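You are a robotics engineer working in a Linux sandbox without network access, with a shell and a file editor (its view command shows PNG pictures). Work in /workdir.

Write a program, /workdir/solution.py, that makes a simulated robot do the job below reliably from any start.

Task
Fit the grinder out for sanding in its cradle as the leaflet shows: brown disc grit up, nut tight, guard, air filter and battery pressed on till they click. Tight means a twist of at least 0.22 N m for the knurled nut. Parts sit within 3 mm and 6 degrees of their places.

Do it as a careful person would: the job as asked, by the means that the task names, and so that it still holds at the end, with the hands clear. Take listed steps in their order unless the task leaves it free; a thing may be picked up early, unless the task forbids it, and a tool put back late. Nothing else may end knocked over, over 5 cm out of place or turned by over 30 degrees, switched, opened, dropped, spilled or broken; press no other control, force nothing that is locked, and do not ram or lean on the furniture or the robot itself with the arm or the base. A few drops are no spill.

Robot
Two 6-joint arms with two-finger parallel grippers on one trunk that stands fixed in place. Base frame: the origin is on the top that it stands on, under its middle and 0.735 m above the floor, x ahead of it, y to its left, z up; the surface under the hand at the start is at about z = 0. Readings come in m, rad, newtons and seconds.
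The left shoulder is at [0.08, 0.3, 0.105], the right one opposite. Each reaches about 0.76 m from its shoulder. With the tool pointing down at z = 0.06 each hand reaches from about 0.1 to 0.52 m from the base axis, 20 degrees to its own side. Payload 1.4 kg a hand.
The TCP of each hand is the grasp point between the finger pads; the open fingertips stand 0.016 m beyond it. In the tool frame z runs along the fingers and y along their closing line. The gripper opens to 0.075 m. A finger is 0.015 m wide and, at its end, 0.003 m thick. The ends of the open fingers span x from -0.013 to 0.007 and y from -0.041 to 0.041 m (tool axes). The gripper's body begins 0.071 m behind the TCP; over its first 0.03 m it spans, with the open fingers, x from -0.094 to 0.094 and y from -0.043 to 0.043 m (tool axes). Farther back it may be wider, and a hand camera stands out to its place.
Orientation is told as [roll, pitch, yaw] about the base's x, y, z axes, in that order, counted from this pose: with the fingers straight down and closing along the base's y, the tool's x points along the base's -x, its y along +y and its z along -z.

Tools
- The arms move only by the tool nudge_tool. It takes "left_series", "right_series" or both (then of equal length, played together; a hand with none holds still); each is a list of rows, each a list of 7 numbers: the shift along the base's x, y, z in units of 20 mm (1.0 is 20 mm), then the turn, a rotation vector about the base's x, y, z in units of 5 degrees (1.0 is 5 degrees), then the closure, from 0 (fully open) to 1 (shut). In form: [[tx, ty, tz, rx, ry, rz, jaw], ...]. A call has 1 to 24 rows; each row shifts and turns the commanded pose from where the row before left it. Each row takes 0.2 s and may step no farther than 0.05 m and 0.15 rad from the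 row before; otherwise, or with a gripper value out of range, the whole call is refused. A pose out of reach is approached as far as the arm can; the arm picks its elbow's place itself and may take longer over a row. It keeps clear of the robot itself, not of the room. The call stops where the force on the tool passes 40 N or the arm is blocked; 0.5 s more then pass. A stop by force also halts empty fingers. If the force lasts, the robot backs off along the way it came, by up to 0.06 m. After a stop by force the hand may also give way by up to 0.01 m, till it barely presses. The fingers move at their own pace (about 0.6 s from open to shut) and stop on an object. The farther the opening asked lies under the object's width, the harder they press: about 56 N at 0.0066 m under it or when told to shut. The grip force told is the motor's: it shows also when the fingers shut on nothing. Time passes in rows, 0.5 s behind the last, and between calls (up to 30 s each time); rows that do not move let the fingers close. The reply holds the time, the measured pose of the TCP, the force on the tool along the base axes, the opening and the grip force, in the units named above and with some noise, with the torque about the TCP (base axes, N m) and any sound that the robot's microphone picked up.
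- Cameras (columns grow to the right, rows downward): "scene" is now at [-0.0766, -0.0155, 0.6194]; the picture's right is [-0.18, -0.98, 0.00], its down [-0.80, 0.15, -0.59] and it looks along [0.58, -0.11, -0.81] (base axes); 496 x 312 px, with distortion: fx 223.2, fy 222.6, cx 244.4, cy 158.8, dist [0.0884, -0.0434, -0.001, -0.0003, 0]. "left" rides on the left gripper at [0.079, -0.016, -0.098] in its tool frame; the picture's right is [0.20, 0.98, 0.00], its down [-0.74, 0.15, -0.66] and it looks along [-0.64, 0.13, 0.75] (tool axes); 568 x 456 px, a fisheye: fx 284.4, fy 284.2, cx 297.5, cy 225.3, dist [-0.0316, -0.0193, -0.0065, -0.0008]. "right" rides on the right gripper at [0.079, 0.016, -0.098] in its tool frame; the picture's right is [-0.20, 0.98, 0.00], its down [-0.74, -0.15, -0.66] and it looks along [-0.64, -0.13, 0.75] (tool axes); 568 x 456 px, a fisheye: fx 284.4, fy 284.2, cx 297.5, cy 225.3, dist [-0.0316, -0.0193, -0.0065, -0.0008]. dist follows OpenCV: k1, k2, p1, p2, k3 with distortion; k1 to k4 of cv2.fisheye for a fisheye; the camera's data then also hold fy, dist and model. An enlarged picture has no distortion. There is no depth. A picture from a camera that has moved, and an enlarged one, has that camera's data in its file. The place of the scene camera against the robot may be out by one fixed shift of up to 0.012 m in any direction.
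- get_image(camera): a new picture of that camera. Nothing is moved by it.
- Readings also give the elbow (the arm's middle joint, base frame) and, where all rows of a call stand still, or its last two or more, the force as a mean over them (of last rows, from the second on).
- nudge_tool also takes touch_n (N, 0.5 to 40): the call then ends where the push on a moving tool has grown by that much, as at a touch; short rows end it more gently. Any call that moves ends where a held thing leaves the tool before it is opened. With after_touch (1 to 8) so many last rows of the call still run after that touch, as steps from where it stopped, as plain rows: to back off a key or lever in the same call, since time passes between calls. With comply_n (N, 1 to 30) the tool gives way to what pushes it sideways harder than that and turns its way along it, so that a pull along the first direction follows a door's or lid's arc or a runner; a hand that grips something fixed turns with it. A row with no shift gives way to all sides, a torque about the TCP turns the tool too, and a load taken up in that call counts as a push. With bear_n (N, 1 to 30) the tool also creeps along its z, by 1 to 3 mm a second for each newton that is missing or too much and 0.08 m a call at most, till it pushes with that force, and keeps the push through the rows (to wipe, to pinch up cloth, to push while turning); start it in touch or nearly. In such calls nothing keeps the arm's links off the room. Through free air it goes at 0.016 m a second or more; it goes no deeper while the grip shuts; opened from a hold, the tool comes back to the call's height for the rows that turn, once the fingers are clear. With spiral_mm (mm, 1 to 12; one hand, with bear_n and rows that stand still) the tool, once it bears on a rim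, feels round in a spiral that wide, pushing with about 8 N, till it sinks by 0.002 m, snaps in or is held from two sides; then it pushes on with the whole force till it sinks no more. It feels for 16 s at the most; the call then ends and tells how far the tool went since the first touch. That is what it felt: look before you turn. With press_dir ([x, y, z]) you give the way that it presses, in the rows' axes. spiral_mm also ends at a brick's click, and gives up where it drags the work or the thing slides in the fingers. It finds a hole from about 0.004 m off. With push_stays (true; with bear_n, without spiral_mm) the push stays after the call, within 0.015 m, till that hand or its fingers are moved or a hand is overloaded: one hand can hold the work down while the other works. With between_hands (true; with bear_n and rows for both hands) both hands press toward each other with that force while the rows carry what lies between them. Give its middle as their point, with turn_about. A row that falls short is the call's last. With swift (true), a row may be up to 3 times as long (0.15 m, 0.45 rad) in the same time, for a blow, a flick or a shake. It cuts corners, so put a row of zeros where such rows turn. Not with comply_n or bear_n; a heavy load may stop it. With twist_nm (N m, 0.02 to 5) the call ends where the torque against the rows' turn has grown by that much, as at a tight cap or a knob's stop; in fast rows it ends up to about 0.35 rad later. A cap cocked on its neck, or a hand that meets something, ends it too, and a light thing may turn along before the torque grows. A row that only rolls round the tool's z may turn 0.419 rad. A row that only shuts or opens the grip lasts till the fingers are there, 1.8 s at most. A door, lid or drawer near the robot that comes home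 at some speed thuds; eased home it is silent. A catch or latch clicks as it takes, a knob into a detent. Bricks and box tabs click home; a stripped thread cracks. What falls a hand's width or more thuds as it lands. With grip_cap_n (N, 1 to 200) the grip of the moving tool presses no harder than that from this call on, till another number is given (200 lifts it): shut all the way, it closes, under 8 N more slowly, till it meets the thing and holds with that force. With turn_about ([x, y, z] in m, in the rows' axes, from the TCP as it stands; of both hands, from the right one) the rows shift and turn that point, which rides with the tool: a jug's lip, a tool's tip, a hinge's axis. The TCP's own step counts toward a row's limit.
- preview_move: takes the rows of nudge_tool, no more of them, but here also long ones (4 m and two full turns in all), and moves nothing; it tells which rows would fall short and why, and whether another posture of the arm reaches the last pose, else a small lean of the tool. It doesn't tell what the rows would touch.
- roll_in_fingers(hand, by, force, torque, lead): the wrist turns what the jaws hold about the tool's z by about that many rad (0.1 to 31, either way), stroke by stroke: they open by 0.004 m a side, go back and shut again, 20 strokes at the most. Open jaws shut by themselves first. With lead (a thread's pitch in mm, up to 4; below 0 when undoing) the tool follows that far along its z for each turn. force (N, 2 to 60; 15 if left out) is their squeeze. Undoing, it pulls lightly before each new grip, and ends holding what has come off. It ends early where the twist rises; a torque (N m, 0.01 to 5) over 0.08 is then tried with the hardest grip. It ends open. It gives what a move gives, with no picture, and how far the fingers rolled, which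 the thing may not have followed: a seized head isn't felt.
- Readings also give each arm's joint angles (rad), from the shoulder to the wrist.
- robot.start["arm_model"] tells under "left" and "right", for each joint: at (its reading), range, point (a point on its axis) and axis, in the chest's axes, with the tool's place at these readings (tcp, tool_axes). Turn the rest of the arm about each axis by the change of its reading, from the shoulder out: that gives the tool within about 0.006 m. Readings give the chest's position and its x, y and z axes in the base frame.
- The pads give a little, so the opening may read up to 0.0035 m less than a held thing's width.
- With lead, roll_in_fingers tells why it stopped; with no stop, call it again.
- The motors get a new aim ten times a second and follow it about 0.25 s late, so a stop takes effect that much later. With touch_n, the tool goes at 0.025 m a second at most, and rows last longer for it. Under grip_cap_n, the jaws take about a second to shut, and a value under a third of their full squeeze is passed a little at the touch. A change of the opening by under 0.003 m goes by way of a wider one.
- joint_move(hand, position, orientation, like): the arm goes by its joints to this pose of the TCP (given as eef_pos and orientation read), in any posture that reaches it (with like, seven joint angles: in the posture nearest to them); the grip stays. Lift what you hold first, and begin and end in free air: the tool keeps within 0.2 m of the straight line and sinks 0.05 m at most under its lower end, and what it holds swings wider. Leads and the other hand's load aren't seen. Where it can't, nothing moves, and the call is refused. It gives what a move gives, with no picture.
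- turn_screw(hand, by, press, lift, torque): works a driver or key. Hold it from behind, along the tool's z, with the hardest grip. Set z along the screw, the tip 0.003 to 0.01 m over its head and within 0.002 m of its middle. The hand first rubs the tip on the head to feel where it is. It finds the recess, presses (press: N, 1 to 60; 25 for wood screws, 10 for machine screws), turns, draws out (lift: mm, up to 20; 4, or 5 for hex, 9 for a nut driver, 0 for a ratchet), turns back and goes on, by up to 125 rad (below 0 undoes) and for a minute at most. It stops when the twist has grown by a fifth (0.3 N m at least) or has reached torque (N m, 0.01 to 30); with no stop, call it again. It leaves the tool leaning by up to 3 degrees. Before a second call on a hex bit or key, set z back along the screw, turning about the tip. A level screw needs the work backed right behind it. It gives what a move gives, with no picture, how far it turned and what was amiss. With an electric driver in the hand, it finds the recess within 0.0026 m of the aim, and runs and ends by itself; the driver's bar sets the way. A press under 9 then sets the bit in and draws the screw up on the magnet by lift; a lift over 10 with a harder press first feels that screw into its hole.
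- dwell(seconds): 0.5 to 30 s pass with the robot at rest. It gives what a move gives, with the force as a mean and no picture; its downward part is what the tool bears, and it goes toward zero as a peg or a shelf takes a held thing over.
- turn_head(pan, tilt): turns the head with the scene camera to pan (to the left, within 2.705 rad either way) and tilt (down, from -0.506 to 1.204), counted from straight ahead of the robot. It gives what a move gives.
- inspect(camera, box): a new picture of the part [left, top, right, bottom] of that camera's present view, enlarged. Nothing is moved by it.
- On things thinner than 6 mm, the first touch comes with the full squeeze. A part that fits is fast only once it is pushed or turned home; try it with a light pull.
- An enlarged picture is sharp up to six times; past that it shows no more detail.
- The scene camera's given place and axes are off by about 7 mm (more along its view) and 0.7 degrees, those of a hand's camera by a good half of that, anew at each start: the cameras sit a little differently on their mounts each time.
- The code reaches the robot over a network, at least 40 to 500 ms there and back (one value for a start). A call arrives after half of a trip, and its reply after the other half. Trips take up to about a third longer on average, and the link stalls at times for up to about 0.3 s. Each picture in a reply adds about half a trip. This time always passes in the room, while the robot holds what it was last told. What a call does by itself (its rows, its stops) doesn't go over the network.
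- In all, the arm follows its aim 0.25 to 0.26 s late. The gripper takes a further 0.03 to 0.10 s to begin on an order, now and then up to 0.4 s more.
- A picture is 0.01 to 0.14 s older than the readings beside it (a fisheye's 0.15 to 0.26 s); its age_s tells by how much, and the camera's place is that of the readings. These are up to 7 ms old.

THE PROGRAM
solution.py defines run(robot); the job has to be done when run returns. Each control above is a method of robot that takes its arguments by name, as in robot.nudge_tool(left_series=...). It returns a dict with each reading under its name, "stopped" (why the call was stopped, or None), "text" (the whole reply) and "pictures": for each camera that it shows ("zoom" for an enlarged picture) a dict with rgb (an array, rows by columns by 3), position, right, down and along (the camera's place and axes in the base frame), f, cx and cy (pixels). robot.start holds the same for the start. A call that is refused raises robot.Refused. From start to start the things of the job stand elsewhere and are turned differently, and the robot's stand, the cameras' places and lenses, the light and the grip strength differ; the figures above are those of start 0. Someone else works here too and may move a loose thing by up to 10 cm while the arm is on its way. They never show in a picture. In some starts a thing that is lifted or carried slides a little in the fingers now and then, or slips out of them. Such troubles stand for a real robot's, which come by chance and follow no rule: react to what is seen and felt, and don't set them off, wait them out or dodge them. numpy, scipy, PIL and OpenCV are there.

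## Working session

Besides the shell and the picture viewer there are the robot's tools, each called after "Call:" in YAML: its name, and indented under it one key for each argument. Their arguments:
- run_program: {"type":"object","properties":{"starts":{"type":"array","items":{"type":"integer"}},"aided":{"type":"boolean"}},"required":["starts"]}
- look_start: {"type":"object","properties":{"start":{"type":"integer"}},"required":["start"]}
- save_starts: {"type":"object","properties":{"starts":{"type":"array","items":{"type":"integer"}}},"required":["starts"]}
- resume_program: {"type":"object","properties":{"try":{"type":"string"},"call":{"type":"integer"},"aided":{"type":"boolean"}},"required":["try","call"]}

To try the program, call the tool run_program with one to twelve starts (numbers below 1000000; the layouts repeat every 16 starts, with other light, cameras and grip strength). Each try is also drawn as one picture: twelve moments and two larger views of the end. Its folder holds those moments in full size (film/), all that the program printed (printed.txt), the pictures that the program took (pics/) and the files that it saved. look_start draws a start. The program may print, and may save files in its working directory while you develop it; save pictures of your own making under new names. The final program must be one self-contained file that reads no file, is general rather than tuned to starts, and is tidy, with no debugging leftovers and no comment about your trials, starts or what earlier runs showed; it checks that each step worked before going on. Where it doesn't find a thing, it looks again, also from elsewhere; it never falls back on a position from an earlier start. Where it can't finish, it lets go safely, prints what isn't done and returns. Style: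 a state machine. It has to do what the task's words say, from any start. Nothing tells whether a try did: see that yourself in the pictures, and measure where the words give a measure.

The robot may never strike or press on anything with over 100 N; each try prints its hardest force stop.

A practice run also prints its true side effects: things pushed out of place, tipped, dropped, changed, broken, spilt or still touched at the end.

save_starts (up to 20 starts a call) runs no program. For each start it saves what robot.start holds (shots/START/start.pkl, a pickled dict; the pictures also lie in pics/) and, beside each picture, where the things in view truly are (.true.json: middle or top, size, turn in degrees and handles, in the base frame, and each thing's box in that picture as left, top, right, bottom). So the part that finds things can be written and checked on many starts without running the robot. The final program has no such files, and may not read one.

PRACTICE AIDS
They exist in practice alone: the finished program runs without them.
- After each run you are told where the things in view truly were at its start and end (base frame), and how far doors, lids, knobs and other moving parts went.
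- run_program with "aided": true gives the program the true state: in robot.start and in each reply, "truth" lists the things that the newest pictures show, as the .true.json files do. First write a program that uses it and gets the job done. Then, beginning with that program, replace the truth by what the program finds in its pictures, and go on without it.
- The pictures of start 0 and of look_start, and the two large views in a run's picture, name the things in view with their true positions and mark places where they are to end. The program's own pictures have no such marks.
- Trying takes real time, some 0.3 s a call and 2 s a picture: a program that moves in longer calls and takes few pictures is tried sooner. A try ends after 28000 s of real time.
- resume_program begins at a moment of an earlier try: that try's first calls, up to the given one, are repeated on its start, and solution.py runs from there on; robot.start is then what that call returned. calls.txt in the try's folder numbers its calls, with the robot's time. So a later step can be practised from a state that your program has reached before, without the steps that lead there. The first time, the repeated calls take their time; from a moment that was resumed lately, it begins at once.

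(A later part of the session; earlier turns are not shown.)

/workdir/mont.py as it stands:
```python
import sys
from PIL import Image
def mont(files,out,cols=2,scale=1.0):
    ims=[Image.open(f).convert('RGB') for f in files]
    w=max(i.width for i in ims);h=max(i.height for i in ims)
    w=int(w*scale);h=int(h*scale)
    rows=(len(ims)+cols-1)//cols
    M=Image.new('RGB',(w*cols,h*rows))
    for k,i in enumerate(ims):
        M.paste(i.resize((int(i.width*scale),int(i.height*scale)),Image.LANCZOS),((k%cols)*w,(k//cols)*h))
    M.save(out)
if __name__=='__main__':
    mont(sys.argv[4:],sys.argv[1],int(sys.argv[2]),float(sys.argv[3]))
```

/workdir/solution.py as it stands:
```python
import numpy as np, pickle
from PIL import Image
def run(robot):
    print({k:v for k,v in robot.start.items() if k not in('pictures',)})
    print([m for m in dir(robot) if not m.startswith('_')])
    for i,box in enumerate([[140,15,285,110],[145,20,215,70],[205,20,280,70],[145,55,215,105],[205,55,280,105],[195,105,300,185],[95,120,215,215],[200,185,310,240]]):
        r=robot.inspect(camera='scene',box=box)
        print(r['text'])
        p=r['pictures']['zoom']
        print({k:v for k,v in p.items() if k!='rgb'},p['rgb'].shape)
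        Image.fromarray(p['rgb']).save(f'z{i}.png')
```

View /tmp/a.png

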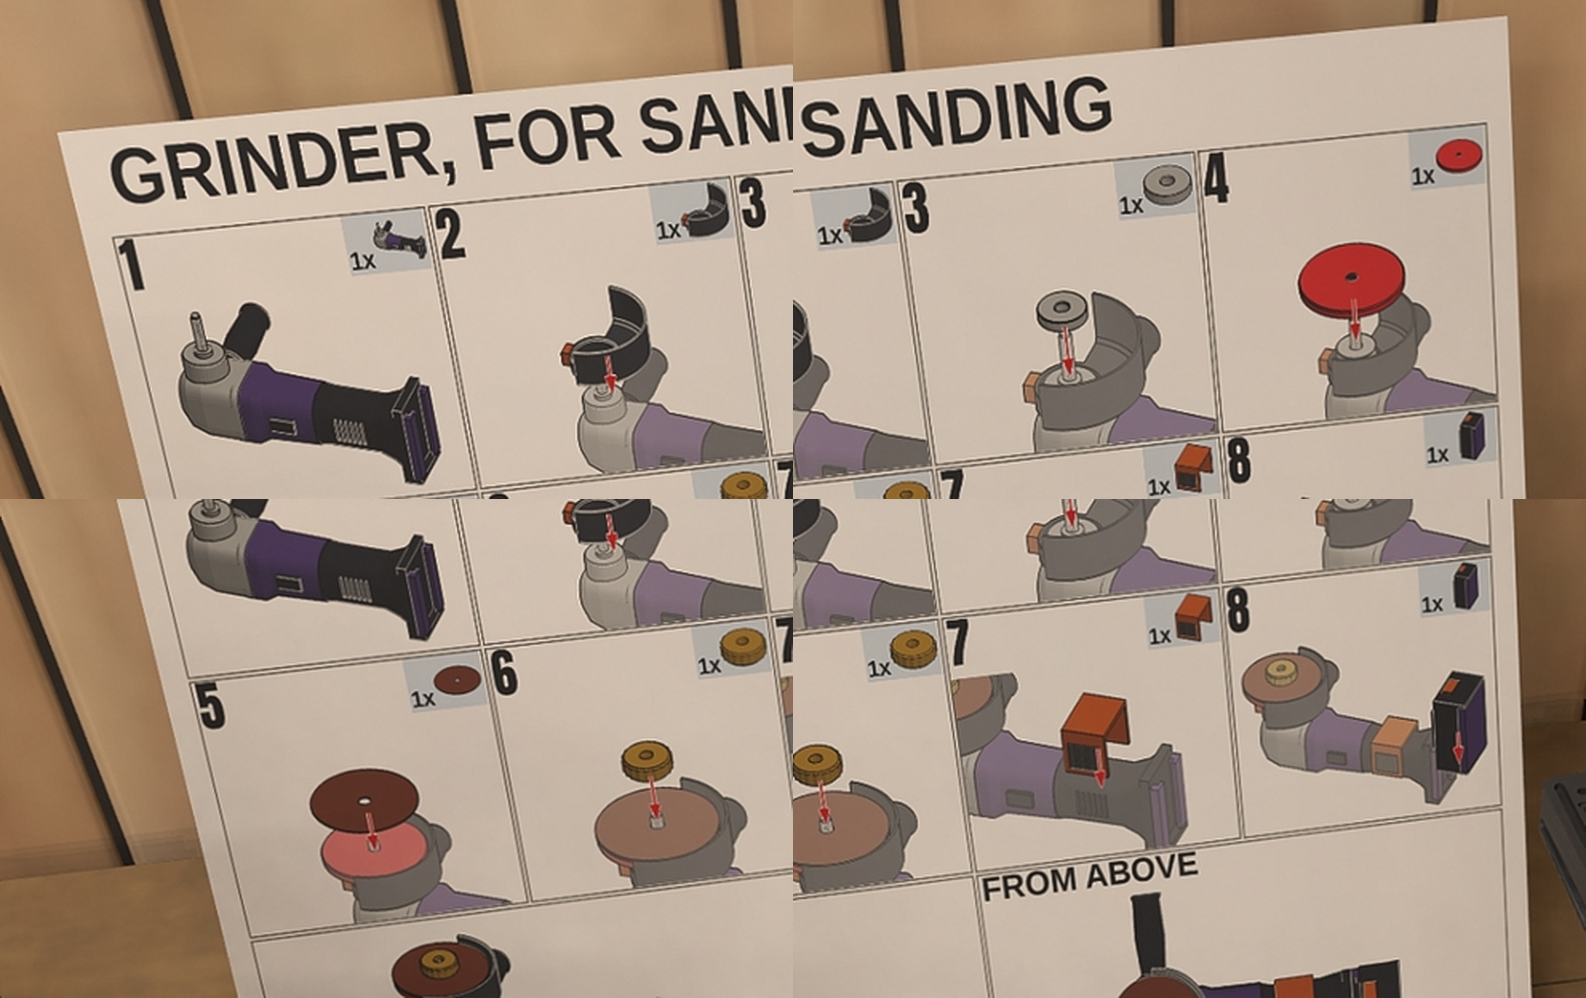

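View /tmp/b.png

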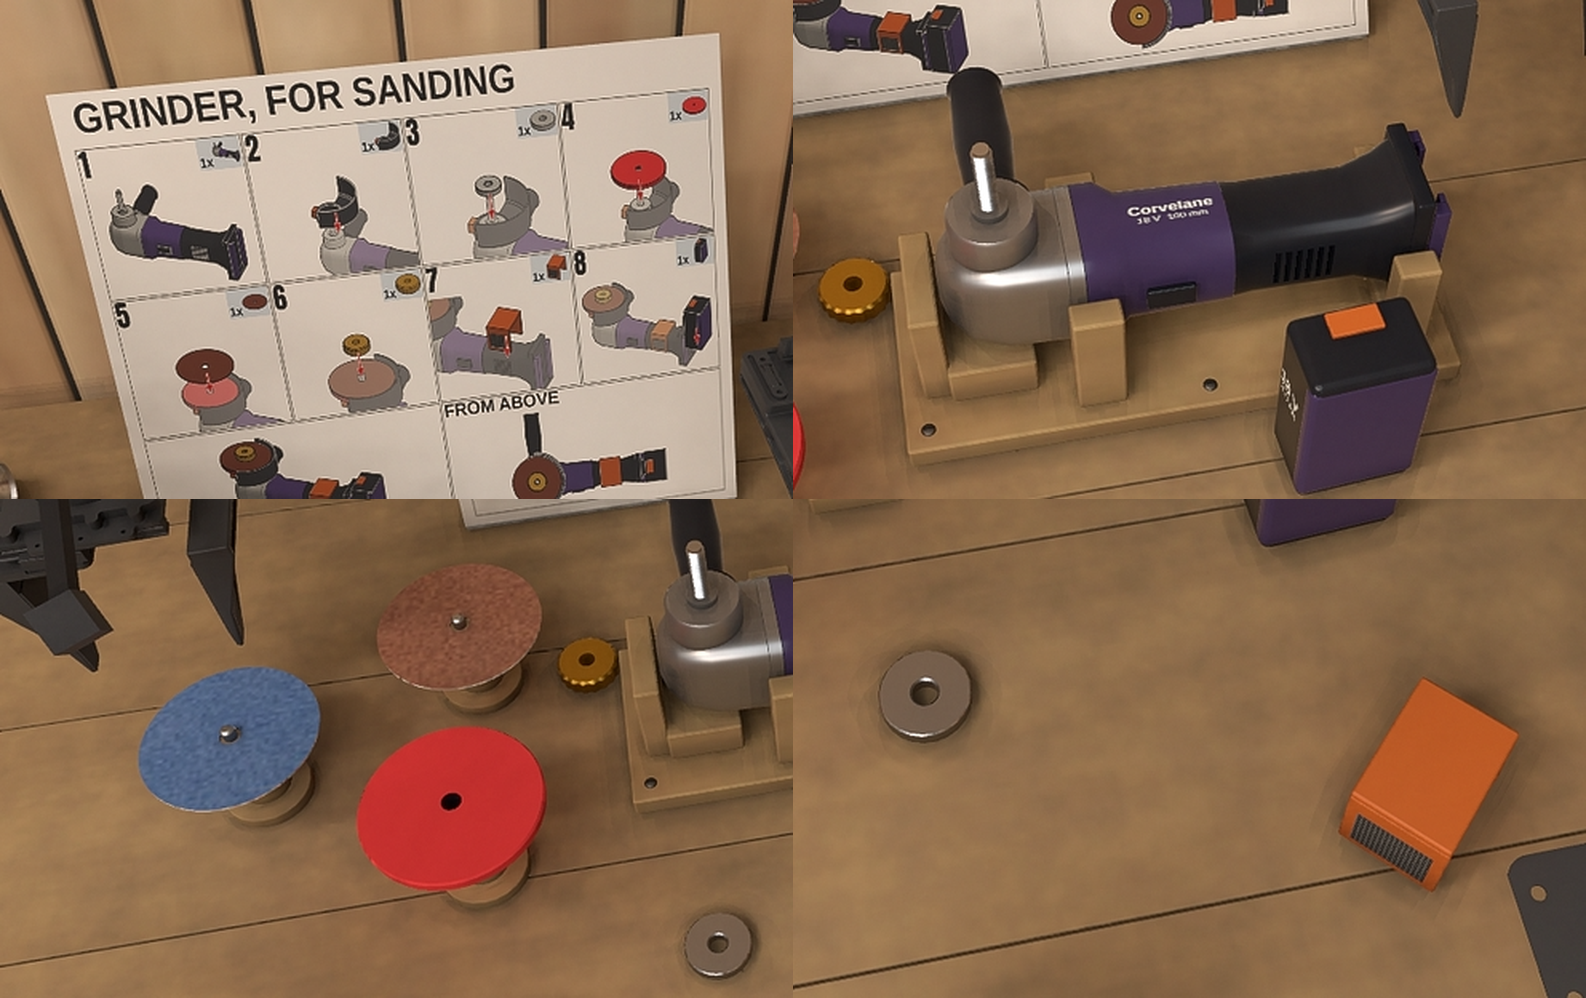

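```bash
cd /workdir; python3 mont.py /tmp/a.png 4 0.9 $(for i in $(seq 0 15); do echo shots/$i/pics/000_scene.png; done)
python3 - <<'E'
import json,pickle
names=['cordless grinder','black guard','steel flange','red backing pad','brown sanding disc','blue sanding disc','knurled nut','orange air filter','battery pack']
for i in range(16):
    T={}
    for c in ['scene','left','right']:
        for t in json.load(open(f'shots/{i}/pics/000_{c}.true.json'))['things']: T[t['name']]=t
    s=pickle.load(open(f'shots/{i}/start.pkl','rb'))
    print(i, s['head pan, tilt'], s['pictures']['scene']['position'], s['left_eef_pos'], s['right_eef_pos'])
    for n in names:
        if n in T: t=T[n]; print('   ',n,t['centre'],t['size'],t['yaw'],t['tilt'])
    print('    others',[(n,T[n]['centre']) for n in T if n not in names])
E
```

```text
0 [-0.183, 0.944] [-0.0766 -0.0155  0.6194] [0.3985, 0.2934, 0.1132] [0.3983, -0.2938, 0.1216]
    cordless grinder [0.411, -0.106, 0.096] [0.254, 0.167, 0.136] -90.0 0
    black guard [0.282, -0.467, 0.027] [0.095, 0.118, 0.054] 73.0 0
    steel flange [0.204, 0.011, 0.004] [0.038, 0.038, 0.008] 80.0 0
    red backing pad [0.28, 0.14, 0.069] [0.1, 0.1, 0.018] -90.0 0
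    brown sanding disc [0.42, 0.14, 0.061] [0.1, 0.1, 0.001] -90.0 0
    blue sanding disc [0.36, 0.27, 0.061] [0.1, 0.1, 0.001] -90.0 0
    knurled nut [0.416, 0.071, 0.007] [0.04, 0.04, 0.014] -121.0 0
    orange air filter [0.123, -0.175, 0.022] [0.042, 0.057, 0.044] 45.0 0
    battery pack [0.272, -0.17, 0.05] [0.052, 0.062, 0.1] -176.0 0
    others [('torch', [0.67, 0.34, 0.022]), ('leaflet', [0.66, -0.058, 0.133]), ('lid', [0.67, -0.57, 0.153]), ('penetrating oil can', [0.67, -0.57, 0.081])]
1 [-0.134, 0.888] [-0.072  -0.0119  0.6242] [0.3979, 0.2931, 0.1127] [0.3986, -0.2935, 0.1216]
    cordless grinder [0.411, -0.006, 0.096] [0.254, 0.167, 0.136] -90.0 0
    black guard [0.193, -0.317, 0.027] [0.095, 0.118, 0.054] -173.0 0
    steel flange [0.276, 0.173, 0.004] [0.038, 0.038, 0.008] 78.0 0
    red backing pad [0.28, 0.24, 0.069] [0.1, 0.1, 0.018] -90.0 0
    brown sanding disc [0.42, 0.24, 0.061] [0.1, 0.1, 0.001] -90.0 0
    blue sanding disc [0.36, 0.37, 0.061] [0.1, 0.1, 0.001] -90.0 0
    knurled nut [0.316, -0.274, 0.007] [0.04, 0.04, 0.014] 83.0 0
    orange air filter [0.197, -0.071, 0.022] [0.042, 0.057, 0.044] 14.0 0
    battery pack [0.512, -0.333, 0.05] [0.052, 0.062, 0.1] 126.0 0
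    others [('torch', [0.67, 0.44, 0.022]), ('leaflet', [0.631, 0.068, 0.133]), ('lid', [0.67, -0.47, 0.153]), ('penetrating oil can', [0.67, -0.47, 0.081])]
2 [-0.024, 0.89] [-0.0714 -0.0022  0.624 ] [0.3984, 0.2937, 0.1124] [0.3978, -0.2939, 0.1211]
    cordless grinder [0.411, -0.006, 0.096] [0.254, 0.167, 0.136] -90.0 0
    black guard [0.259, -0.251, 0.027] [0.095, 0.118, 0.054] -76.0 0
    steel flange [0.266, -0.083, 0.004] [0.038, 0.038, 0.008] -161.0 0
    red backing pad [0.28, 0.24, 0.069] [0.1, 0.1, 0.018] -90.0 0
    brown sanding disc [0.42, 0.24, 0.061] [0.1, 0.1, 0.001] -90.0 0
    blue sanding disc [0.36, 0.37, 0.061] [0.1, 0.1, 0.001] -90.0 0
    knurled nut [0.465, 0.019, 0.007] [0.04, 0.04, 0.014] 35.0 0
    orange air filter [0.257, 0.081, 0.022] [0.042, 0.057, 0.044] 110.0 0
    battery pack [0.512, -0.233, 0.05] [0.052, 0.062, 0.1] 68.0 0
    others [('torch', [0.67, 0.44, 0.022]), ('lid', [0.67, -0.47, 0.153]), ('penetrating oil can', [0.67, -0.47, 0.081]), ('leaflet', [0.636, 0.059, 0.133])]
3 [-0.093, 0.949] [-0.0759 -0.0078  0.619 ] [0.3976, 0.2936, 0.1175] [0.3991, -0.293, 0.125]
    cordless grinder [0.411, -0.006, 0.096] [0.254, 0.167, 0.136] -90.0 0
    black guard [0.168, -0.156, 0.027] [0.095, 0.118, 0.054] 80.0 0
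    steel flange [0.451, 0.125, 0.004] [0.038, 0.038, 0.008] -169.0 0
    red backing pad [0.28, 0.24, 0.069] [0.1, 0.1, 0.018] -90.0 0
    brown sanding disc [0.42, 0.24, 0.061] [0.1, 0.1, 0.001] -90.0 0
    blue sanding disc [0.36, 0.37, 0.061] [0.1, 0.1, 0.001] -90.0 0
    knurled nut [0.463, 0.047, 0.007] [0.04, 0.04, 0.014] 98.0 0
    orange air filter [0.128, 0.039, 0.022] [0.042, 0.057, 0.044] 142.0 0
    battery pack [0.427, -0.332, 0.05] [0.052, 0.062, 0.1] -32.0 0
    others [('torch', [0.67, 0.44, 0.022]), ('lid', [0.67, -0.47, 0.153]), ('leaflet', [0.666, 0.095, 0.133]), ('penetrating oil can', [0.67, -0.47, 0.081])]
4 [-0.229, 1.007] [-0.082  -0.0181  0.6143] [0.3977, 0.2928, 0.1097] [0.3982, -0.2941, 0.121]
    cordless grinder [0.411, -0.006, 0.096] [0.254, 0.167, 0.136] -90.0 0
    black guard [0.118, -0.108, 0.027] [0.095, 0.118, 0.054] 0.0 0
    steel flange [0.266, 0.071, 0.004] [0.038, 0.038, 0.008] -172.0 0
    red backing pad [0.28, 0.24, 0.069] [0.1, 0.1, 0.018] -90.0 0
    brown sanding disc [0.42, 0.24, 0.061] [0.1, 0.1, 0.001] -90.0 0
    blue sanding disc [0.36, 0.37, 0.061] [0.1, 0.1, 0.001] -90.0 0
    knurled nut [0.312, -0.285, 0.007] [0.04, 0.04, 0.014] 119.0 0
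    orange air filter [0.536, -0.317, 0.022] [0.042, 0.057, 0.044] -178.0 0
    battery pack [0.418, -0.188, 0.05] [0.052, 0.062, 0.1] -3.0 0
    others [('torch', [0.67, 0.44, 0.022]), ('lid', [0.67, -0.47, 0.153]), ('penetrating oil can', [0.67, -0.47, 0.081]), ('leaflet', [0.625, 0.035, 0.133])]
5 [0.033, 1.096] [-0.0874  0.0024  0.6075] [0.398, 0.2938, 0.1133] [0.3974, -0.2929, 0.122]
    cordless grinder [0.411, -0.006, 0.096] [0.254, 0.167, 0.136] -90.0 0
    black guard [0.418, -0.328, 0.027] [0.095, 0.118, 0.054] 77.0 0
    steel flange [0.274, 0.01, 0.004] [0.038, 0.038, 0.008] -48.0 0
    red backing pad [0.28, 0.24, 0.069] [0.1, 0.1, 0.018] -90.0 0
    brown sanding disc [0.42, 0.24, 0.061] [0.1, 0.1, 0.001] -90.0 0
    blue sanding disc [0.36, 0.37, 0.061] [0.1, 0.1, 0.001] -90.0 0
    knurled nut [0.196, -0.077, 0.007] [0.04, 0.04, 0.014] 147.0 0
    orange air filter [0.22, 0.15, 0.022] [0.042, 0.057, 0.044] 92.0 0
    battery pack [0.409, -0.198, 0.05] [0.052, 0.062, 0.1] 64.0 0
    others [('torch', [0.67, 0.44, 0.022]), ('lid', [0.67, -0.47, 0.153]), ('penetrating oil can', [0.67, -0.47, 0.081]), ('leaflet', [0.631, -0.026, 0.133])]
6 [-0.136, 0.981] [-0.0787 -0.0112  0.6163] [0.3988, 0.2939, 0.1123] [0.398, -0.2944, 0.1207]
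    cordless grinder [0.411, -0.006, 0.096] [0.254, 0.167, 0.136] -90.0 0
    black guard [0.346, -0.379, 0.027] [0.095, 0.118, 0.054] -16.0 0
    steel flange [0.082, 0.124, 0.004] [0.038, 0.038, 0.008] -48.0 0
    red backing pad [0.28, 0.24, 0.069] [0.1, 0.1, 0.018] -90.0 0
    brown sanding disc [0.42, 0.24, 0.061] [0.1, 0.1, 0.001] -90.0 0
    blue sanding disc [0.36, 0.37, 0.061] [0.1, 0.1, 0.001] -90.0 0
    knurled nut [0.271, -0.128, 0.007] [0.04, 0.04, 0.014] -115.0 0
    orange air filter [0.212, 0.032, 0.022] [0.042, 0.057, 0.044] -35.0 0
    battery pack [0.472, -0.26, 0.05] [0.052, 0.062, 0.1] -13.0 0
    others [('torch', [0.67, 0.44, 0.022]), ('lid', [0.67, -0.47, 0.153]), ('penetrating oil can', [0.67, -0.47, 0.081]), ('leaflet', [0.639, 0.017, 0.133])]
7 [-0.154, 0.806] [-0.0668 -0.0144  0.6318] [0.3973, 0.2928, 0.1131] [0.398, -0.2938, 0.1215]
    cordless grinder [0.411, -0.006, 0.096] [0.254, 0.167, 0.136] -90.0 0
    black guard [0.256, -0.306, 0.027] [0.095, 0.118, 0.054] 89.0 0
    steel flange [0.346, 0.186, 0.004] [0.038, 0.038, 0.008] -5.0 0
    red backing pad [0.28, 0.24, 0.069] [0.1, 0.1, 0.018] -90.0 0
    brown sanding disc [0.42, 0.24, 0.061] [0.1, 0.1, 0.001] -90.0 0
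    blue sanding disc [0.36, 0.37, 0.061] [0.1, 0.1, 0.001] -90.0 0
    knurled nut [0.492, -0.063, 0.007] [0.04, 0.04, 0.014] 174.0 0
    orange air filter [0.261, -0.116, 0.022] [0.042, 0.057, 0.044] -46.0 0
    battery pack [0.393, -0.411, 0.05] [0.052, 0.062, 0.1] 170.0 0
    others [('torch', [0.67, 0.44, 0.022]), ('lid', [0.67, -0.47, 0.153]), ('penetrating oil can', [0.67, -0.47, 0.081]), ('leaflet', [0.647, -0.002, 0.133])]
8 [0.024, 0.932] [-0.0743  0.002   0.6204] [0.3985, 0.294, 0.1128] [0.3983, -0.2943, 0.1215]
    cordless grinder [0.411, -0.006, 0.096] [0.254, 0.167, 0.136] -90.0 0
    black guard [0.256, -0.237, 0.027] [0.095, 0.118, 0.054] -147.0 0
    steel flange [0.245, 0.145, 0.004] [0.038, 0.038, 0.008] -68.0 0
    red backing pad [0.28, 0.24, 0.069] [0.1, 0.1, 0.018] -90.0 0
    brown sanding disc [0.42, 0.24, 0.061] [0.1, 0.1, 0.001] -90.0 0
    blue sanding disc [0.36, 0.37, 0.061] [0.1, 0.1, 0.001] -90.0 0
    knurled nut [0.486, 0.088, 0.007] [0.04, 0.04, 0.014] 169.0 0
    orange air filter [0.385, -0.252, 0.022] [0.042, 0.057, 0.044] 146.0 0
    battery pack [0.515, -0.236, 0.05] [0.052, 0.062, 0.1] 176.0 0
    others [('torch', [0.67, 0.44, 0.022]), ('lid', [0.67, -0.47, 0.153]), ('penetrating oil can', [0.67, -0.47, 0.081]), ('leaflet', [0.661, -0.019, 0.133])]
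9 [-0.047, 1.1] [-0.0878 -0.0034  0.6072] [0.3971, 0.294, 0.1132] [0.3991, -0.2945, 0.1216]
    cordless grinder [0.411, -0.006, 0.096] [0.254, 0.167, 0.136] -90.0 0
    black guard [0.198, -0.321, 0.027] [0.095, 0.118, 0.054] -17.0 0
    steel flange [0.44, 0.08, 0.004] [0.038, 0.038, 0.008] 91.0 0
    red backing pad [0.28, 0.24, 0.069] [0.1, 0.1, 0.018] -90.0 0
    brown sanding disc [0.42, 0.24, 0.061] [0.1, 0.1, 0.001] -90.0 0
    blue sanding disc [0.36, 0.37, 0.061] [0.1, 0.1, 0.001] -90.0 0
    knurled nut [0.433, -0.199, 0.007] [0.04, 0.04, 0.014] -1.0 0
    orange air filter [0.325, -0.329, 0.022] [0.042, 0.057, 0.044] 101.0 0
    battery pack [0.259, -0.05, 0.05] [0.052, 0.062, 0.1] 61.0 0
    others [('torch', [0.67, 0.44, 0.022]), ('lid', [0.67, -0.47, 0.153]), ('penetrating oil can', [0.67, -0.47, 0.081]), ('leaflet', [0.646, -0.03, 0.133])]
10 [-0.136, 1.176] [-0.0952 -0.0089  0.6019] [0.3987, 0.2937, 0.1266] [0.398, -0.2927, 0.1242]
    cordless grinder [0.411, 0.094, 0.096] [0.254, 0.167, 0.136] -90.0 0
    black guard [0.084, -0.142, 0.027] [0.095, 0.118, 0.054] -138.0 0
    steel flange [0.16, 0.165, 0.004] [0.038, 0.038, 0.008] -163.0 0
    red backing pad [0.28, 0.34, 0.069] [0.1, 0.1, 0.018] -90.0 0
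    brown sanding disc [0.42, 0.34, 0.061] [0.1, 0.1, 0.001] -90.0 0
    blue sanding disc [0.36, 0.47, 0.061] [0.1, 0.1, 0.001] -90.0 0
    knurled nut [0.453, 0.198, 0.007] [0.04, 0.04, 0.014] 120.0 0
    orange air filter [0.262, -0.087, 0.022] [0.042, 0.057, 0.044] -127.0 0
    battery pack [0.43, -0.123, 0.05] [0.052, 0.062, 0.1] 140.0 0
    others [('lid', [0.67, -0.37, 0.153]), ('penetrating oil can', [0.67, -0.37, 0.081]), ('torch', [0.67, 0.54, 0.022]), ('leaflet', [0.643, 0.0, 0.133])]
11 [0.035, 0.967] [-0.077   0.0029  0.6175] [0.398, 0.293, 0.1074] [0.399, -0.2935, 0.121]
    cordless grinder [0.411, 0.044, 0.096] [0.254, 0.167, 0.136] -90.0 0
    black guard [0.213, -0.313, 0.027] [0.095, 0.118, 0.054] 72.0 0
    steel flange [0.296, -0.198, 0.004] [0.038, 0.038, 0.008] 159.0 0
    red backing pad [0.28, 0.29, 0.069] [0.1, 0.1, 0.018] -90.0 0
    brown sanding disc [0.42, 0.29, 0.061] [0.1, 0.1, 0.001] -90.0 0
    blue sanding disc [0.36, 0.42, 0.061] [0.1, 0.1, 0.001] -90.0 0
    knurled nut [0.21, 0.049, 0.007] [0.04, 0.04, 0.014] -42.0 0
    orange air filter [0.217, -0.164, 0.022] [0.042, 0.057, 0.044] -76.0 0
    battery pack [0.476, -0.143, 0.05] [0.052, 0.062, 0.1] -49.0 0
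    others [('lid', [0.67, -0.42, 0.153]), ('penetrating oil can', [0.67, -0.42, 0.081]), ('torch', [0.67, 0.49, 0.022]), ('leaflet', [0.635, 0.014, 0.133])]
12 [0.105, 1.08] [-0.0864  0.0078  0.6087] [0.3975, 0.293, 0.113] [0.3991, -0.2938, 0.1216]
    cordless grinder [0.411, -0.006, 0.096] [0.254, 0.167, 0.136] -90.0 0
    black guard [0.28, -0.272, 0.027] [0.095, 0.118, 0.054] 137.0 0
    steel flange [0.097, 0.07, 0.004] [0.038, 0.038, 0.008] -26.0 0
    red backing pad [0.28, 0.24, 0.069] [0.1, 0.1, 0.018] -90.0 0
    brown sanding disc [0.42, 0.24, 0.061] [0.1, 0.1, 0.001] -90.0 0
    blue sanding disc [0.36, 0.37, 0.061] [0.1, 0.1, 0.001] -90.0 0
    knurled nut [0.272, -0.019, 0.007] [0.04, 0.04, 0.014] 124.0 0
    orange air filter [0.417, -0.274, 0.022] [0.042, 0.057, 0.044] -17.0 0
    battery pack [0.503, -0.194, 0.05] [0.052, 0.062, 0.1] -141.0 0
    others [('torch', [0.67, 0.44, 0.022]), ('lid', [0.67, -0.47, 0.153]), ('penetrating oil can', [0.67, -0.47, 0.081]), ('leaflet', [0.658, -0.048, 0.133])]
13 [-0.005, 1.045] [-8.310e-02 -5.000e-04  6.112e-01] [0.3983, 0.2943, 0.1277] [0.3982, -0.2926, 0.1203]
    cordless grinder [0.411, -0.006, 0.096] [0.254, 0.167, 0.136] -90.0 0
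    black guard [0.134, -0.172, 0.027] [0.095, 0.118, 0.054] -97.0 0
    steel flange [0.173, 0.08, 0.004] [0.038, 0.038, 0.008] -133.0 0
    red backing pad [0.28, 0.24, 0.069] [0.1, 0.1, 0.018] -90.0 0
    brown sanding disc [0.42, 0.24, 0.061] [0.1, 0.1, 0.001] -90.0 0
    blue sanding disc [0.36, 0.37, 0.061] [0.1, 0.1, 0.001] -90.0 0
    knurled nut [0.356, -0.3, 0.007] [0.04, 0.04, 0.014] 121.0 0
    orange air filter [0.457, -0.182, 0.022] [0.042, 0.057, 0.044] 104.0 0
    battery pack [0.234, -0.042, 0.05] [0.052, 0.062, 0.1] 46.0 0
    others [('torch', [0.67, 0.44, 0.022]), ('lid', [0.67, -0.47, 0.153]), ('penetrating oil can', [0.67, -0.47, 0.081]), ('leaflet', [0.646, 0.069, 0.133])]
14 [-0.403, 1.045] [-0.0893 -0.0302  0.6112] [0.3976, 0.2947, 0.1143] [0.1909, -0.6286, 0.1167]
    black guard [0.12, -0.499, 0.027] [0.095, 0.118, 0.054] -108.0 0
    steel flange [0.327, 0.106, 0.004] [0.038, 0.038, 0.008] 154.0 0
    red backing pad [0.28, 0.04, 0.069] [0.1, 0.1, 0.018] -90.0 0
    brown sanding disc [0.42, 0.04, 0.061] [0.1, 0.1, 0.001] -90.0 0
    blue sanding disc [0.36, 0.17, 0.061] [0.1, 0.1, 0.001] -90.0 0
    knurled nut [0.308, -0.49, 0.007] [0.04, 0.04, 0.014] -45.0 0
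    orange air filter [0.172, -0.166, 0.022] [0.042, 0.057, 0.044] -70.0 0
    battery pack [0.491, -0.495, 0.05] [0.052, 0.062, 0.1] 96.0 0
    others [('torch', [0.67, 0.24, 0.022])]
15 [-0.55, 0.901] [-0.085  -0.0461  0.6231] [0.3978, 0.294, 0.1098] [0.1871, -0.6306, 0.1177]
    black guard [0.154, -0.553, 0.027] [0.095, 0.118, 0.054] -124.0 0
    steel flange [0.202, -0.085, 0.004] [0.038, 0.038, 0.008] -5.0 0
    red backing pad [0.28, 0.04, 0.069] [0.1, 0.1, 0.018] -90.0 0
    brown sanding disc [0.42, 0.04, 0.061] [0.1, 0.1, 0.001] -90.0 0
    blue sanding disc [0.36, 0.17, 0.061] [0.1, 0.1, 0.001] -90.0 0
    knurled nut [0.315, -0.44, 0.007] [0.04, 0.04, 0.014] 158.0 0
    orange air filter [0.173, -0.379, 0.022] [0.042, 0.057, 0.044] 148.0 0
    battery pack [0.434, -0.576, 0.05] [0.052, 0.062, 0.1] -59.0 0
    others [('torch', [0.67, 0.24, 0.022])]
```

View /tmp/a.png

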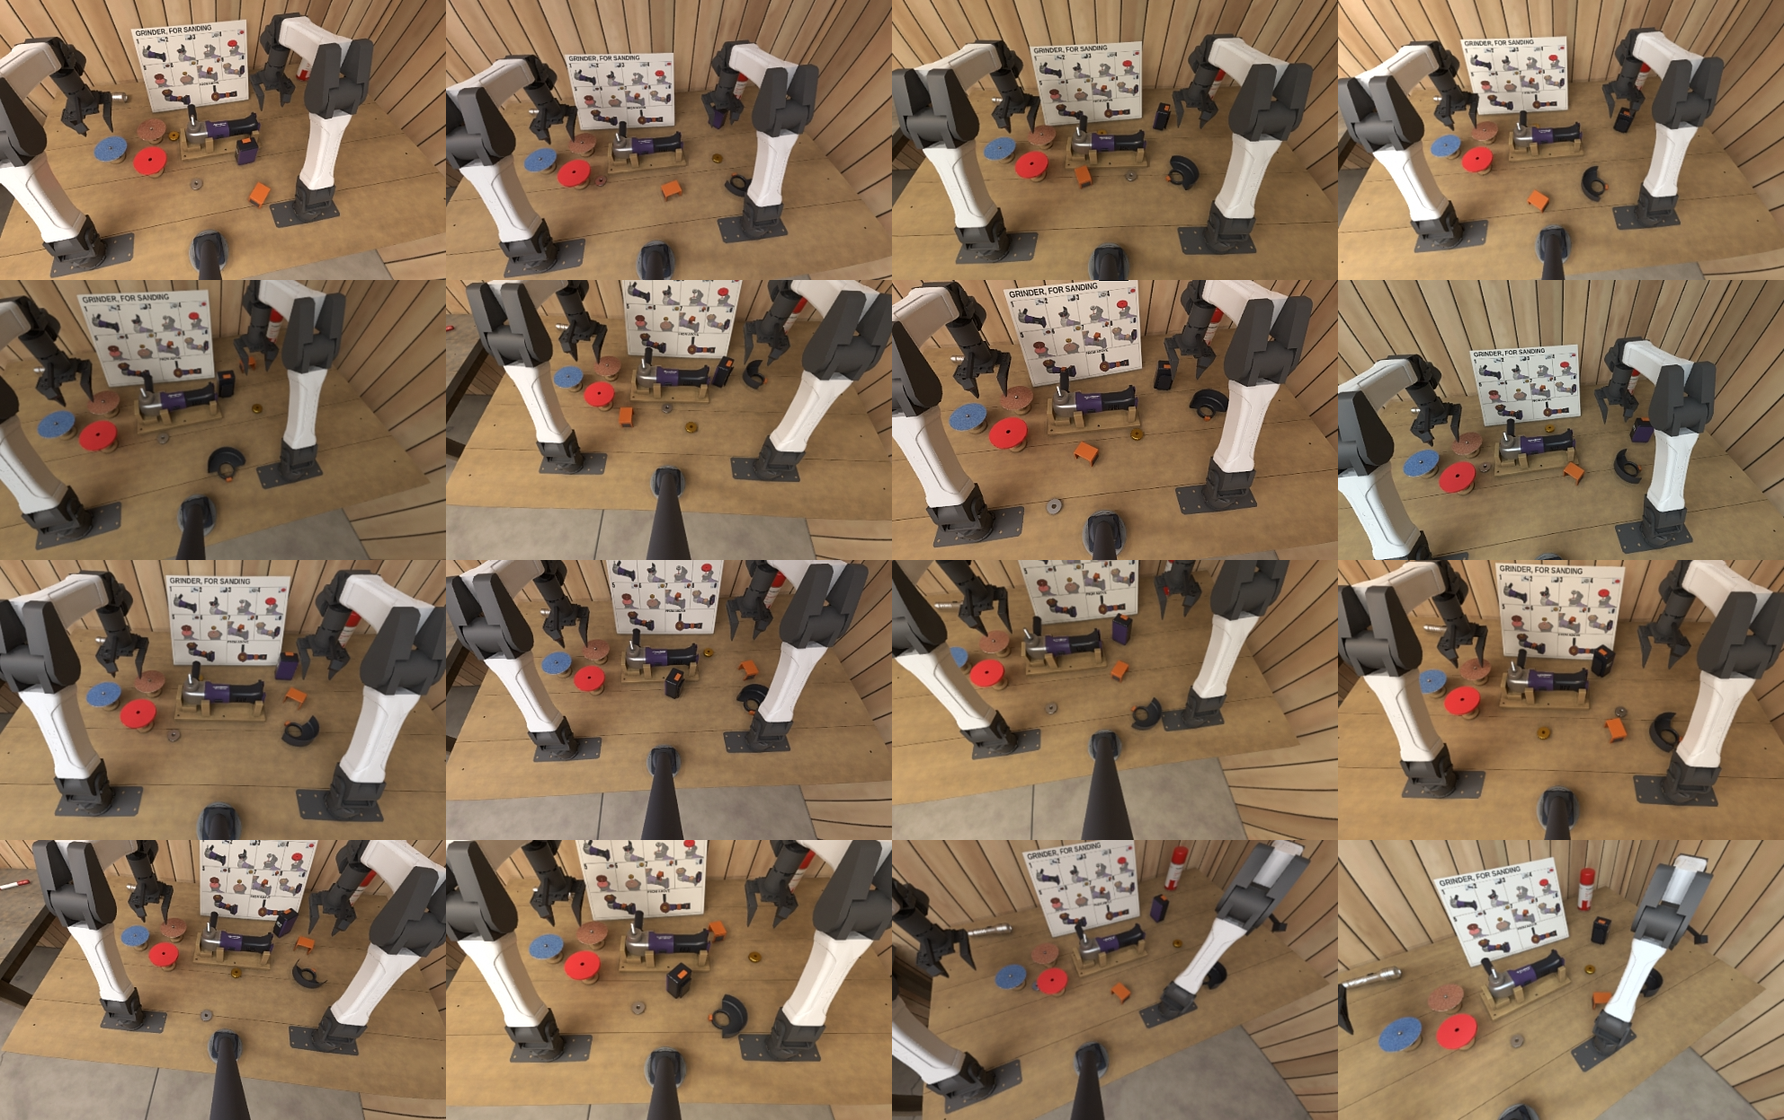

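```bash
cd /workdir; mkdir -p dev; cat > dev/lib0.py <<'E'
import numpy as np, pickle, time, cv2
from scipy.spatial.transform import Rotation as Rot
R0=np.diag([-1.,1,-1])
def rv(v): return Rot.from_rotvec(v).as_matrix()
def rlog(R): return Rot.from_matrix(R).as_rotvec()
def rpy2R(o): return Rot.from_euler('xyz',o).as_matrix()@R0
def R2rpy(R): return Rot.from_matrix(R@R0).as_euler('xyz')
def Rz(a): return rv([0,0,a])
class Dev:
    def __init__(s,robot):
        s.r=robot; s.last=robot.start; s.log=[]; s.jaw={'left':0.,'right':0.}
        s.log.append(('start',{},s.strip(robot.start)))
    def strip(s,r):
        d={k:v for k,v in r.items() if k not in('pictures','text')}
        d['pictures']={c:dict(p) for c,p in r.get('pictures',{}).items()}
        d['text']=r.get('text')
        return d
    def call(s,name,**kw):
        t=time.time()
        r=getattr(s.r,name)(**kw)
        if 'left_eef_pos' in r: s.last=r
        d=s.strip(r); d['real']=time.time()-t
        s.log.append((name,kw,d))
        return r
    def pose(s,h): return np.array(s.last[h+'_eef_pos']),rpy2R(s.last[h+'_orientation'])
    def go(s,h,p,R,jaw=None,step=0.03,astep=0.12,**kw):
        p0,Ra=s.pose(h)
        if jaw is not None: s.jaw[h]=jaw
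        d=np.array(p)-p0; w=rlog(R@Ra.T)
        n=int(max(1,np.ceil(np.linalg.norm(d)/step),np.ceil(np.linalg.norm(w)/astep)))
        rows=[[*(d/n/0.02),*(np.degrees(w/n)/5),s.jaw[h]]]*n
        rows=[[float(x) for x in r] for r in rows]
        while rows:
            r=s.call('nudge_tool',**{h+'_series':rows[:24]},**kw); rows=rows[24:]
        return r
    def save(s,name='log.pkl'):
        pickle.dump(s.log,open(name,'wb'))
E
cat > dev/e1.py <<'E'
def run(robot):
    D=Dev(robot)
    try:
        r=D.call('inspect',camera='scene',box=[205,85,280,130])
        r=D.call('inspect',camera='scene',box=[155,85,230,130])
        p,R=D.pose('left')
        r=D.go('left',p+[0,0,0.1],R)
        print(r['text']); print(r.keys(), r['pictures'].keys())
        for k in range(3):
            r=D.call('nudge_tool',left_series=[[0,0,0,0,0,0,0]]); print(r['clock'],r['left_eef_pos'],r['left_orientation'],r['left_force'])
        for k in range(6):
            r=D.call('nudge_tool',left_series=[[0,0.05,0,0,0,0,0]]); print(r['clock'],r['left_eef_pos'],r['left_orientation'],r['left_force'])
        for k in range(6):
            r=D.call('nudge_tool',left_series=[[0,0,0.05,0,0,0,0]]); print(r['clock'],r['left_eef_pos'],r['left_orientation'],r['left_force'])
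        for k in range(6):
            r=D.call('nudge_tool',left_series=[[0,0,-0.05,0,0,0,0]]); print(r['clock'],r['left_eef_pos'],r['left_orientation'],r['left_force'])
        for k in range(6):
            r=D.call('nudge_tool',left_series=[[0.05,0,0,0,0,0,0]]); print(r['clock'],r['left_eef_pos'],r['left_orientation'],r['left_force'])
        r=D.call('preview_move',left_series=[[0,-10,0,0,0,0,0],[20,0,0,0,0,0,0]]); print(r)
        r=D.go('left',[0.36,0.0,0.21],R0); print(r['text'])
        r=D.call('get_image',camera='left'); print(r['text'],r.keys())
        r=D.call('inspect',camera='left',box=[200,50,400,210]); print(r['text'],{k:v for k,v in r['pictures']['zoom'].items() if k!='rgb'})
        r=D.call('inspect',camera='left',box=[20,100,120,180]); print(r['text'],{k:v for k,v in r['pictures']['zoom'].items() if k!='rgb'})
        r=D.call('dwell',seconds=0.5); print(r['text'])
        r=D.call('turn_head',pan=0,tilt=0.9); print(r['text'],r['pictures'].keys())
    finally:
        D.save()
        print([(n,round(d.get('real',0),2)) for n,k,d in D.log])
E
cat dev/lib0.py dev/e1.py > solution.py
```

```text
(no output)
```

Call:
run_program:
  starts: [0]
  aided: true

```text
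start 0: the program ran to its end; ended at 33 s after 37 calls; force stops 0; side effects: none; picture: runs/003_start0/film.png
truly, at the start (base frame, m): steel flange middle [0.204, 0.011, 0.004], turned 80.0 degrees; red backing pad middle [0.28, 0.14, 0.069], turned -90.0 degrees; brown sanding disc middle [0.42, 0.14, 0.061], turned -90.0 degrees; black guard middle [0.282, -0.467, 0.027], turned 73.0 degrees; knurled nut middle [0.416, 0.071, 0.007], turned -121.0 degrees; orange air filter middle [0.123, -0.175, 0.022], turned 45.0 degrees; battery pack middle [0.272, -0.17, 0.05], turned -176.0 degrees; blue sanding disc middle [0.36, 0.27, 0.061], turned -90.0 degrees; cordless grinder middle [0.411, -0.106, 0.096], turned -90.0 degrees; torch middle [0.67, 0.34, 0.022], turned -102.0 degrees; leaflet middle [0.66, -0.058, 0.133], turned -89.0 degrees; lid middle [0.67, -0.57, 0.153], turned -80.0 degrees; penetrating oil can middle [0.67, -0.57, 0.081], turned -80.0 degrees
truly, at the end (base frame, m): steel flange middle [0.204, 0.011, 0.004], turned 80.0 degrees; red backing pad middle [0.28, 0.14, 0.069], turned -90.0 degrees; brown sanding disc middle [0.42, 0.14, 0.061], turned -90.0 degrees; black guard middle [0.282, -0.467, 0.027], turned 73.0 degrees; knurled nut middle [0.416, 0.071, 0.007], turned -121.0 degrees; orange air filter middle [0.123, -0.175, 0.022], turned 45.0 degrees; battery pack middle [0.272, -0.17, 0.05], turned -176.0 degrees; blue sanding disc middle [0.36, 0.27, 0.061], turned -90.0 degrees; cordless grinder middle [0.411, -0.106, 0.096], turned -90.0 degrees; torch middle [0.67, 0.34, 0.022], turned -102.0 degrees; leaflet middle [0.66, -0.058, 0.133], turned -89.0 degrees; lid middle [0.67, -0.57, 0.153],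 turned -80.0 degrees; penetrating oil can middle [0.67, -0.57, 0.081], turned -80.0 degrees
0.6524,  0.1201, -0.7483]), 'f': 290.6, 'cx': 623.1, 'cy': 623.1, 'age_s': 0.199}
clock: 31.4
left_eef_pos: [0.3973, 0.2634, 0.1539]
left_orientation: [-0.014, -0.01, -0.005]
left_force: [-4.0, 0.5, -3.6]
left_mean force: [-4.7, 0.83, -3.19]
left_wrist_torque: [0.0, -0.05, -0.04]
left_finger_gap: 0.0751
left_gripper_force: 0.0
left_joint angles: [0.091, 0.443, 0.0, 1.164, 1.522, 1.557, 0.086]
left_elbow: [0.1941, 0.2872, 0.3445]
right_eef_pos: [0.3983, -0.2937, 0.1216]
right_orientation: [0.016, 0.017, -0.009]
right_force: [0.3, 0.4, -0.2]
right_mean force: [0.27, 0.15, -0.01]
right_wrist_torque: [0.02, 0.0, -0.02]
right_finger_gap: 0.0747
right_gripper_force: 0.0
right_joint angles: [0.009, 0.452, 0.0, 1.286, 1.422, 1.555, 0.017]
right_elbow: [0.1961, -0.3002, 0.3429]
chest position: [0.0001, -0.0001, 0.1049]
chest axes: [[1.0, 0.0, 0.0], [0.0, 1.0, 0.0], [0.0, 0.0, 1.0]]
head pan, tilt: [-0.183, 0.944]
clock: 32.8
left_eef_pos: [0.3974, 0.2634, 0.154]
left_orientation: [-0.014, -0.012, -0.005]
left_force: [-3.0, 0.8, -3.5]
left_wrist_torque: [0.0, -0.09, -0.06]
left_finger_gap: 0.0751
left_gripper_force: 0.1
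left_joint angles: [0.091, 0.443, 0.0, 1.164, 1.522, 1.557, 0.086]
left_elbow: [0.1941, 0.2872, 0.3445]
right_eef_pos: [0.3983, -0.2937, 0.1216]
right_orientation: [0.016, 0.017, -0.009]
right_force: [-0.1, 0.5, -0.3]
right_wrist_torque: [0.03, 0.01, 0.01]
right_finger_gap: 0.0747
right_gripper_force: 0.1
right_joint angles: [0.009, 0.452, 0.0, 1.286, 1.422, 1.555, 0.017]
right_elbow: [0.1961, -0.3002, 0.3429]
chest position: [0.0001, -0.0001, 0.1049]
chest axes: [[1.0, 0.0, 0.0], [0.0, 1.0, 0.0], [0.0, 0.0, 1.0]]
head pan, tilt: [-0.002, 0.899] dict_keys([])
[('start', 0), ('inspect', 1.18), ('inspect', 1.03), ('nudge_tool', 1.19), ('nudge_tool', 0.9), ('nudge_tool', 0.85), ('nudge_tool', 0.93), ('nudge_tool', 0.95), ('nudge_tool', 1.71), ('nudge_tool', 0.95), ('nudge_tool', 0.89), ('nudge_tool', 0.99), ('nudge_tool', 0.93), ('nudge_tool', 0.97), ('nudge_tool', 1.67), ('nudge_tool', 0.9), ('nudge_tool', 0.9), ('nudge_tool', 0.89), ('nudge_tool', 0.98), ('nudge_tool', 0.99), ('nudge_tool', 1.71), ('nudge_tool', 0.97), ('nudge_tool', 0.94), ('nudge_tool', 0.97), ('nudge_tool', 1.1), ('nudge_tool', 0.86), ('nudge_tool', 1.56), ('nudge_tool', 0.88), ('nudge_tool', 0.88), ('nudge_tool', 0.77), ('nudge_tool', 0.78), ('preview_move', 0.48), ('nudge_tool', 1.35), ('get_image', 1.94), ('inspect', 1.51), ('inspect', 1.53), ('dwell', 1.0), ('turn_head', 0.9)]
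```

```bash
cd /workdir/runs/003_start0; grep -v -E '^(right_|chest|head|left_elbow|left_grip|left_finger|left_wrist)' printed.txt | cut -c1-420 | head -75; python3 ../../mont.py /tmp/a.png 3 1.0 pics/00[1-5]*.png
```

```text
clock: 1.8
left_eef_pos: [0.4004, 0.2928, 0.1511]
left_orientation: [-0.012, -0.018, 0.003]
left_force: [-4.5, -0.4, -2.9]
left_joint angles: [0.014, 0.44, 0.0, 1.178, 1.504, 1.559, 0.017]
left hand out of reach, approached as far as the arm can: row 2 (row 2: joint 4 at its end (1 is at the shoulder); short by 0.01 m and 0.0 rad)
left joints allow a turn about the tool's z of: [2.094, -2.094]
dict_keys(['stopped', 'text', 'clock', 'left_eef_pos', 'left_orientation', 'left_force', 'left_wrist_torque', 'left_finger_gap', 'left_gripper_force', 'left_joint angles', 'left_elbow', 'left hand out of reach, approached as far as the arm can', 'right_eef_pos', 'right_orientation', 'right_force', 'right_wrist_torque', 'right_finger_gap', 'right_gripper_force', 'right_joint angles', 'right_elbow', "left joints allow 
2.8 [0.3977, 0.2927, 0.1518] [-0.012, -0.007, 0.004] [-4.9, 0.2, -2.5]
3.7 [0.3978, 0.2927, 0.1518] [-0.012, -0.007, 0.004] [-4.4, -0.1, -2.0]
4.7 [0.3978, 0.2927, 0.1519] [-0.012, -0.007, 0.004] [-4.4, -0.2, -1.8]
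5.6 [0.3977, 0.2935, 0.152] [-0.012, -0.007, 0.005] [-3.6, -0.3, -2.4]
6.7 [0.3977, 0.2937, 0.152] [-0.012, -0.007, 0.005] [-3.3, 0.3, -2.5]
7.7 [0.3978, 0.2938, 0.1521] [-0.012, -0.007, 0.005] [-4.6, -0.6, -3.1]
8.6 [0.3977, 0.294, 0.1521] [-0.012, -0.007, 0.007] [-4.8, -0.9, -3.4]
9.6 [0.3977, 0.2947, 0.1521] [-0.012, -0.007, 0.007] [-4.6, -1.6, -3.2]
10.5 [0.3979, 0.2962, 0.152] [-0.012, -0.007, 0.009] [-4.8, -0.4, -2.5]
11.5 [0.3979, 0.2963, 0.152] [-0.012, -0.007, 0.009] [-3.7, -1.1, -2.4]
12.4 [0.3976, 0.2964, 0.1521] [-0.012, -0.005, 0.009] [-4.0, -1.3, -3.1]
13.3 [0.3969, 0.2964, 0.1525] [-0.012, -0.004, 0.009] [-4.2, -1.8, -3.1]
14.3 [0.3971, 0.2965, 0.1525] [-0.012, -0.005, 0.009] [-2.3, -0.2, -1.3]
15.3 [0.3971, 0.2965, 0.1525] [-0.012, -0.005, 0.009] [-2.3, -0.7, -1.9]
16.2 [0.397, 0.2966, 0.1526] [-0.012, -0.005, 0.009] [-4.2, 0.2, -3.1]
17.2 [0.3972, 0.2966, 0.1527] [-0.012, -0.005, 0.009] [-2.6, -0.8, -1.6]
18.1 [0.3973, 0.2967, 0.1526] [-0.012, -0.007, 0.009] [-1.4, -0.5, -1.5]
19.1 [0.3974, 0.2967, 0.1526] [-0.012, -0.007, 0.009] [0.2, -1.0, -2.1]
20.0 [0.3977, 0.2968, 0.1526] [-0.012, -0.007, 0.009] [1.3, -0.2, 0.3]
21.0 [0.3977, 0.2968, 0.1525] [-0.012, -0.007, 0.009] [2.6, -0.7, 0.3]
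22.0 [0.3961, 0.2969, 0.151] [-0.012, 0.0, 0.01] [3.4, 0.1, 2.8]
23.0 [0.3961, 0.2969, 0.151] [-0.012, 0.0, 0.01] [0.0, -0.9, 0.1]
23.9 [0.3962, 0.297, 0.151] [-0.012, 0.0, 0.01] [-1.8, -0.8, -0.5]
24.9 [0.3962, 0.2971, 0.151] [-0.012, 0.0, 0.01] [-4.2, -0.7, -1.9]
25.8 [0.3963, 0.297, 0.151] [-0.012, 0.0, 0.01] [-6.4, -0.4, -2.2]
26.7 [0.3968, 0.2972, 0.1517] [-0.012, -0.002, 0.01] [-7.3, -1.6, -3.0]
27.7 [0.3974, 0.2972, 0.1522] [-0.012, -0.005, 0.01] [-7.2, -0.6, -3.0]
{'stopped': None, 'text': 'left hand would fall short: row 1, 2 (row 1: joint 4 at its end (1 is at the shoulder); short by 0.1 m and 0.0 rad; no clear posture reaches the last pose from here)', 'left hand would fall short': 'row 1, 2 (row 1: joint 4 at its end (1 is at the shoulder); short by 0.1 m and 0.0 rad; no clear posture reaches the last pose from here)', 'truth': [{'name': 'steel flange', 'centre': [0.204, 0
clock: 29.0
left_eef_pos: [0.3972, 0.2637, 0.1538]
left_orientation: [-0.014, -0.01, -0.009]
left_force: [-5.3, 0.7, -2.4]
left_joint angles: [0.091, 0.443, 0.0, 1.164, 1.522, 1.557, 0.08]
left hand out of reach, approached as far as the arm can: row 2 (row 2: joint 4 at its end (1 is at the shoulder); short by 0.019 m and 0.0 rad)
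left joints allow a turn about the tool's z of: [2.269, -1.92]
taken dict_keys(['stopped', 'text', 'taken', 'truth', 'pictures'])
2.27 times; it has an f, cx and cy of its own {'position': array([0.3177, 0.2479, 0.2509]), 'right': array([-0.1986,  0.98  , -0.0158]), 'down': array([0.7315, 0.1589, 0.6631]), 'along': array([ 0.6523,  0.1201, -0.7484]), 'f': 644.8, 'cx': 275.7, 'cy': 551.2, 'age_s': 0.189}
1.02 times; it has an f, cx and cy of its own {'position': array([0.3177, 0.2479, 0.2509]), 'right': array([-0.1986,  0.98  , -0.0159]), 'down': array([0.7314, 0.159 , 0.6632]), 'along': array([ 0.6524,  0.1201, -0.7483]), 'f': 290.6, 'cx': 623.1, 'cy': 623.1, 'age_s': 0.199}
clock: 31.4
left_eef_pos: [0.3973, 0.2634, 0.1539]
left_orientation: [-0.014, -0.01, -0.005]
left_force: [-4.0, 0.5, -3.6]
left_mean force: [-4.7, 0.83, -3.19]
left_joint angles: [0.091, 0.443, 0.0, 1.164, 1.522, 1.557, 0.086]
clock: 32.8
left_eef_pos: [0.3974, 0.2634, 0.154]
left_orientation: [-0.014, -0.012, -0.005]
left_force: [-3.0, 0.8, -3.5]
left_joint angles: [0.091, 0.443, 0.0, 1.164, 1.522, 1.557, 0.086]
[('start', 0), ('inspect', 1.18), ('inspect', 1.03), ('nudge_tool', 1.19), ('nudge_tool', 0.9), ('nudge_tool', 0.85), ('nudge_tool', 0.93), ('nudge_tool', 0.95), ('nudge_tool', 1.71), ('nudge_tool', 0.95), ('nudge_tool', 0.89), ('nudge_tool', 0.99), ('nudge_tool', 0.93), ('nudge_tool', 0.97), ('nudge_tool', 1.67), ('nudge_tool', 0.9), ('nudge_tool', 0.9), ('nudge_tool', 0.89), ('nudge_tool', 0.98), ('nudge_tool', 0.9
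```

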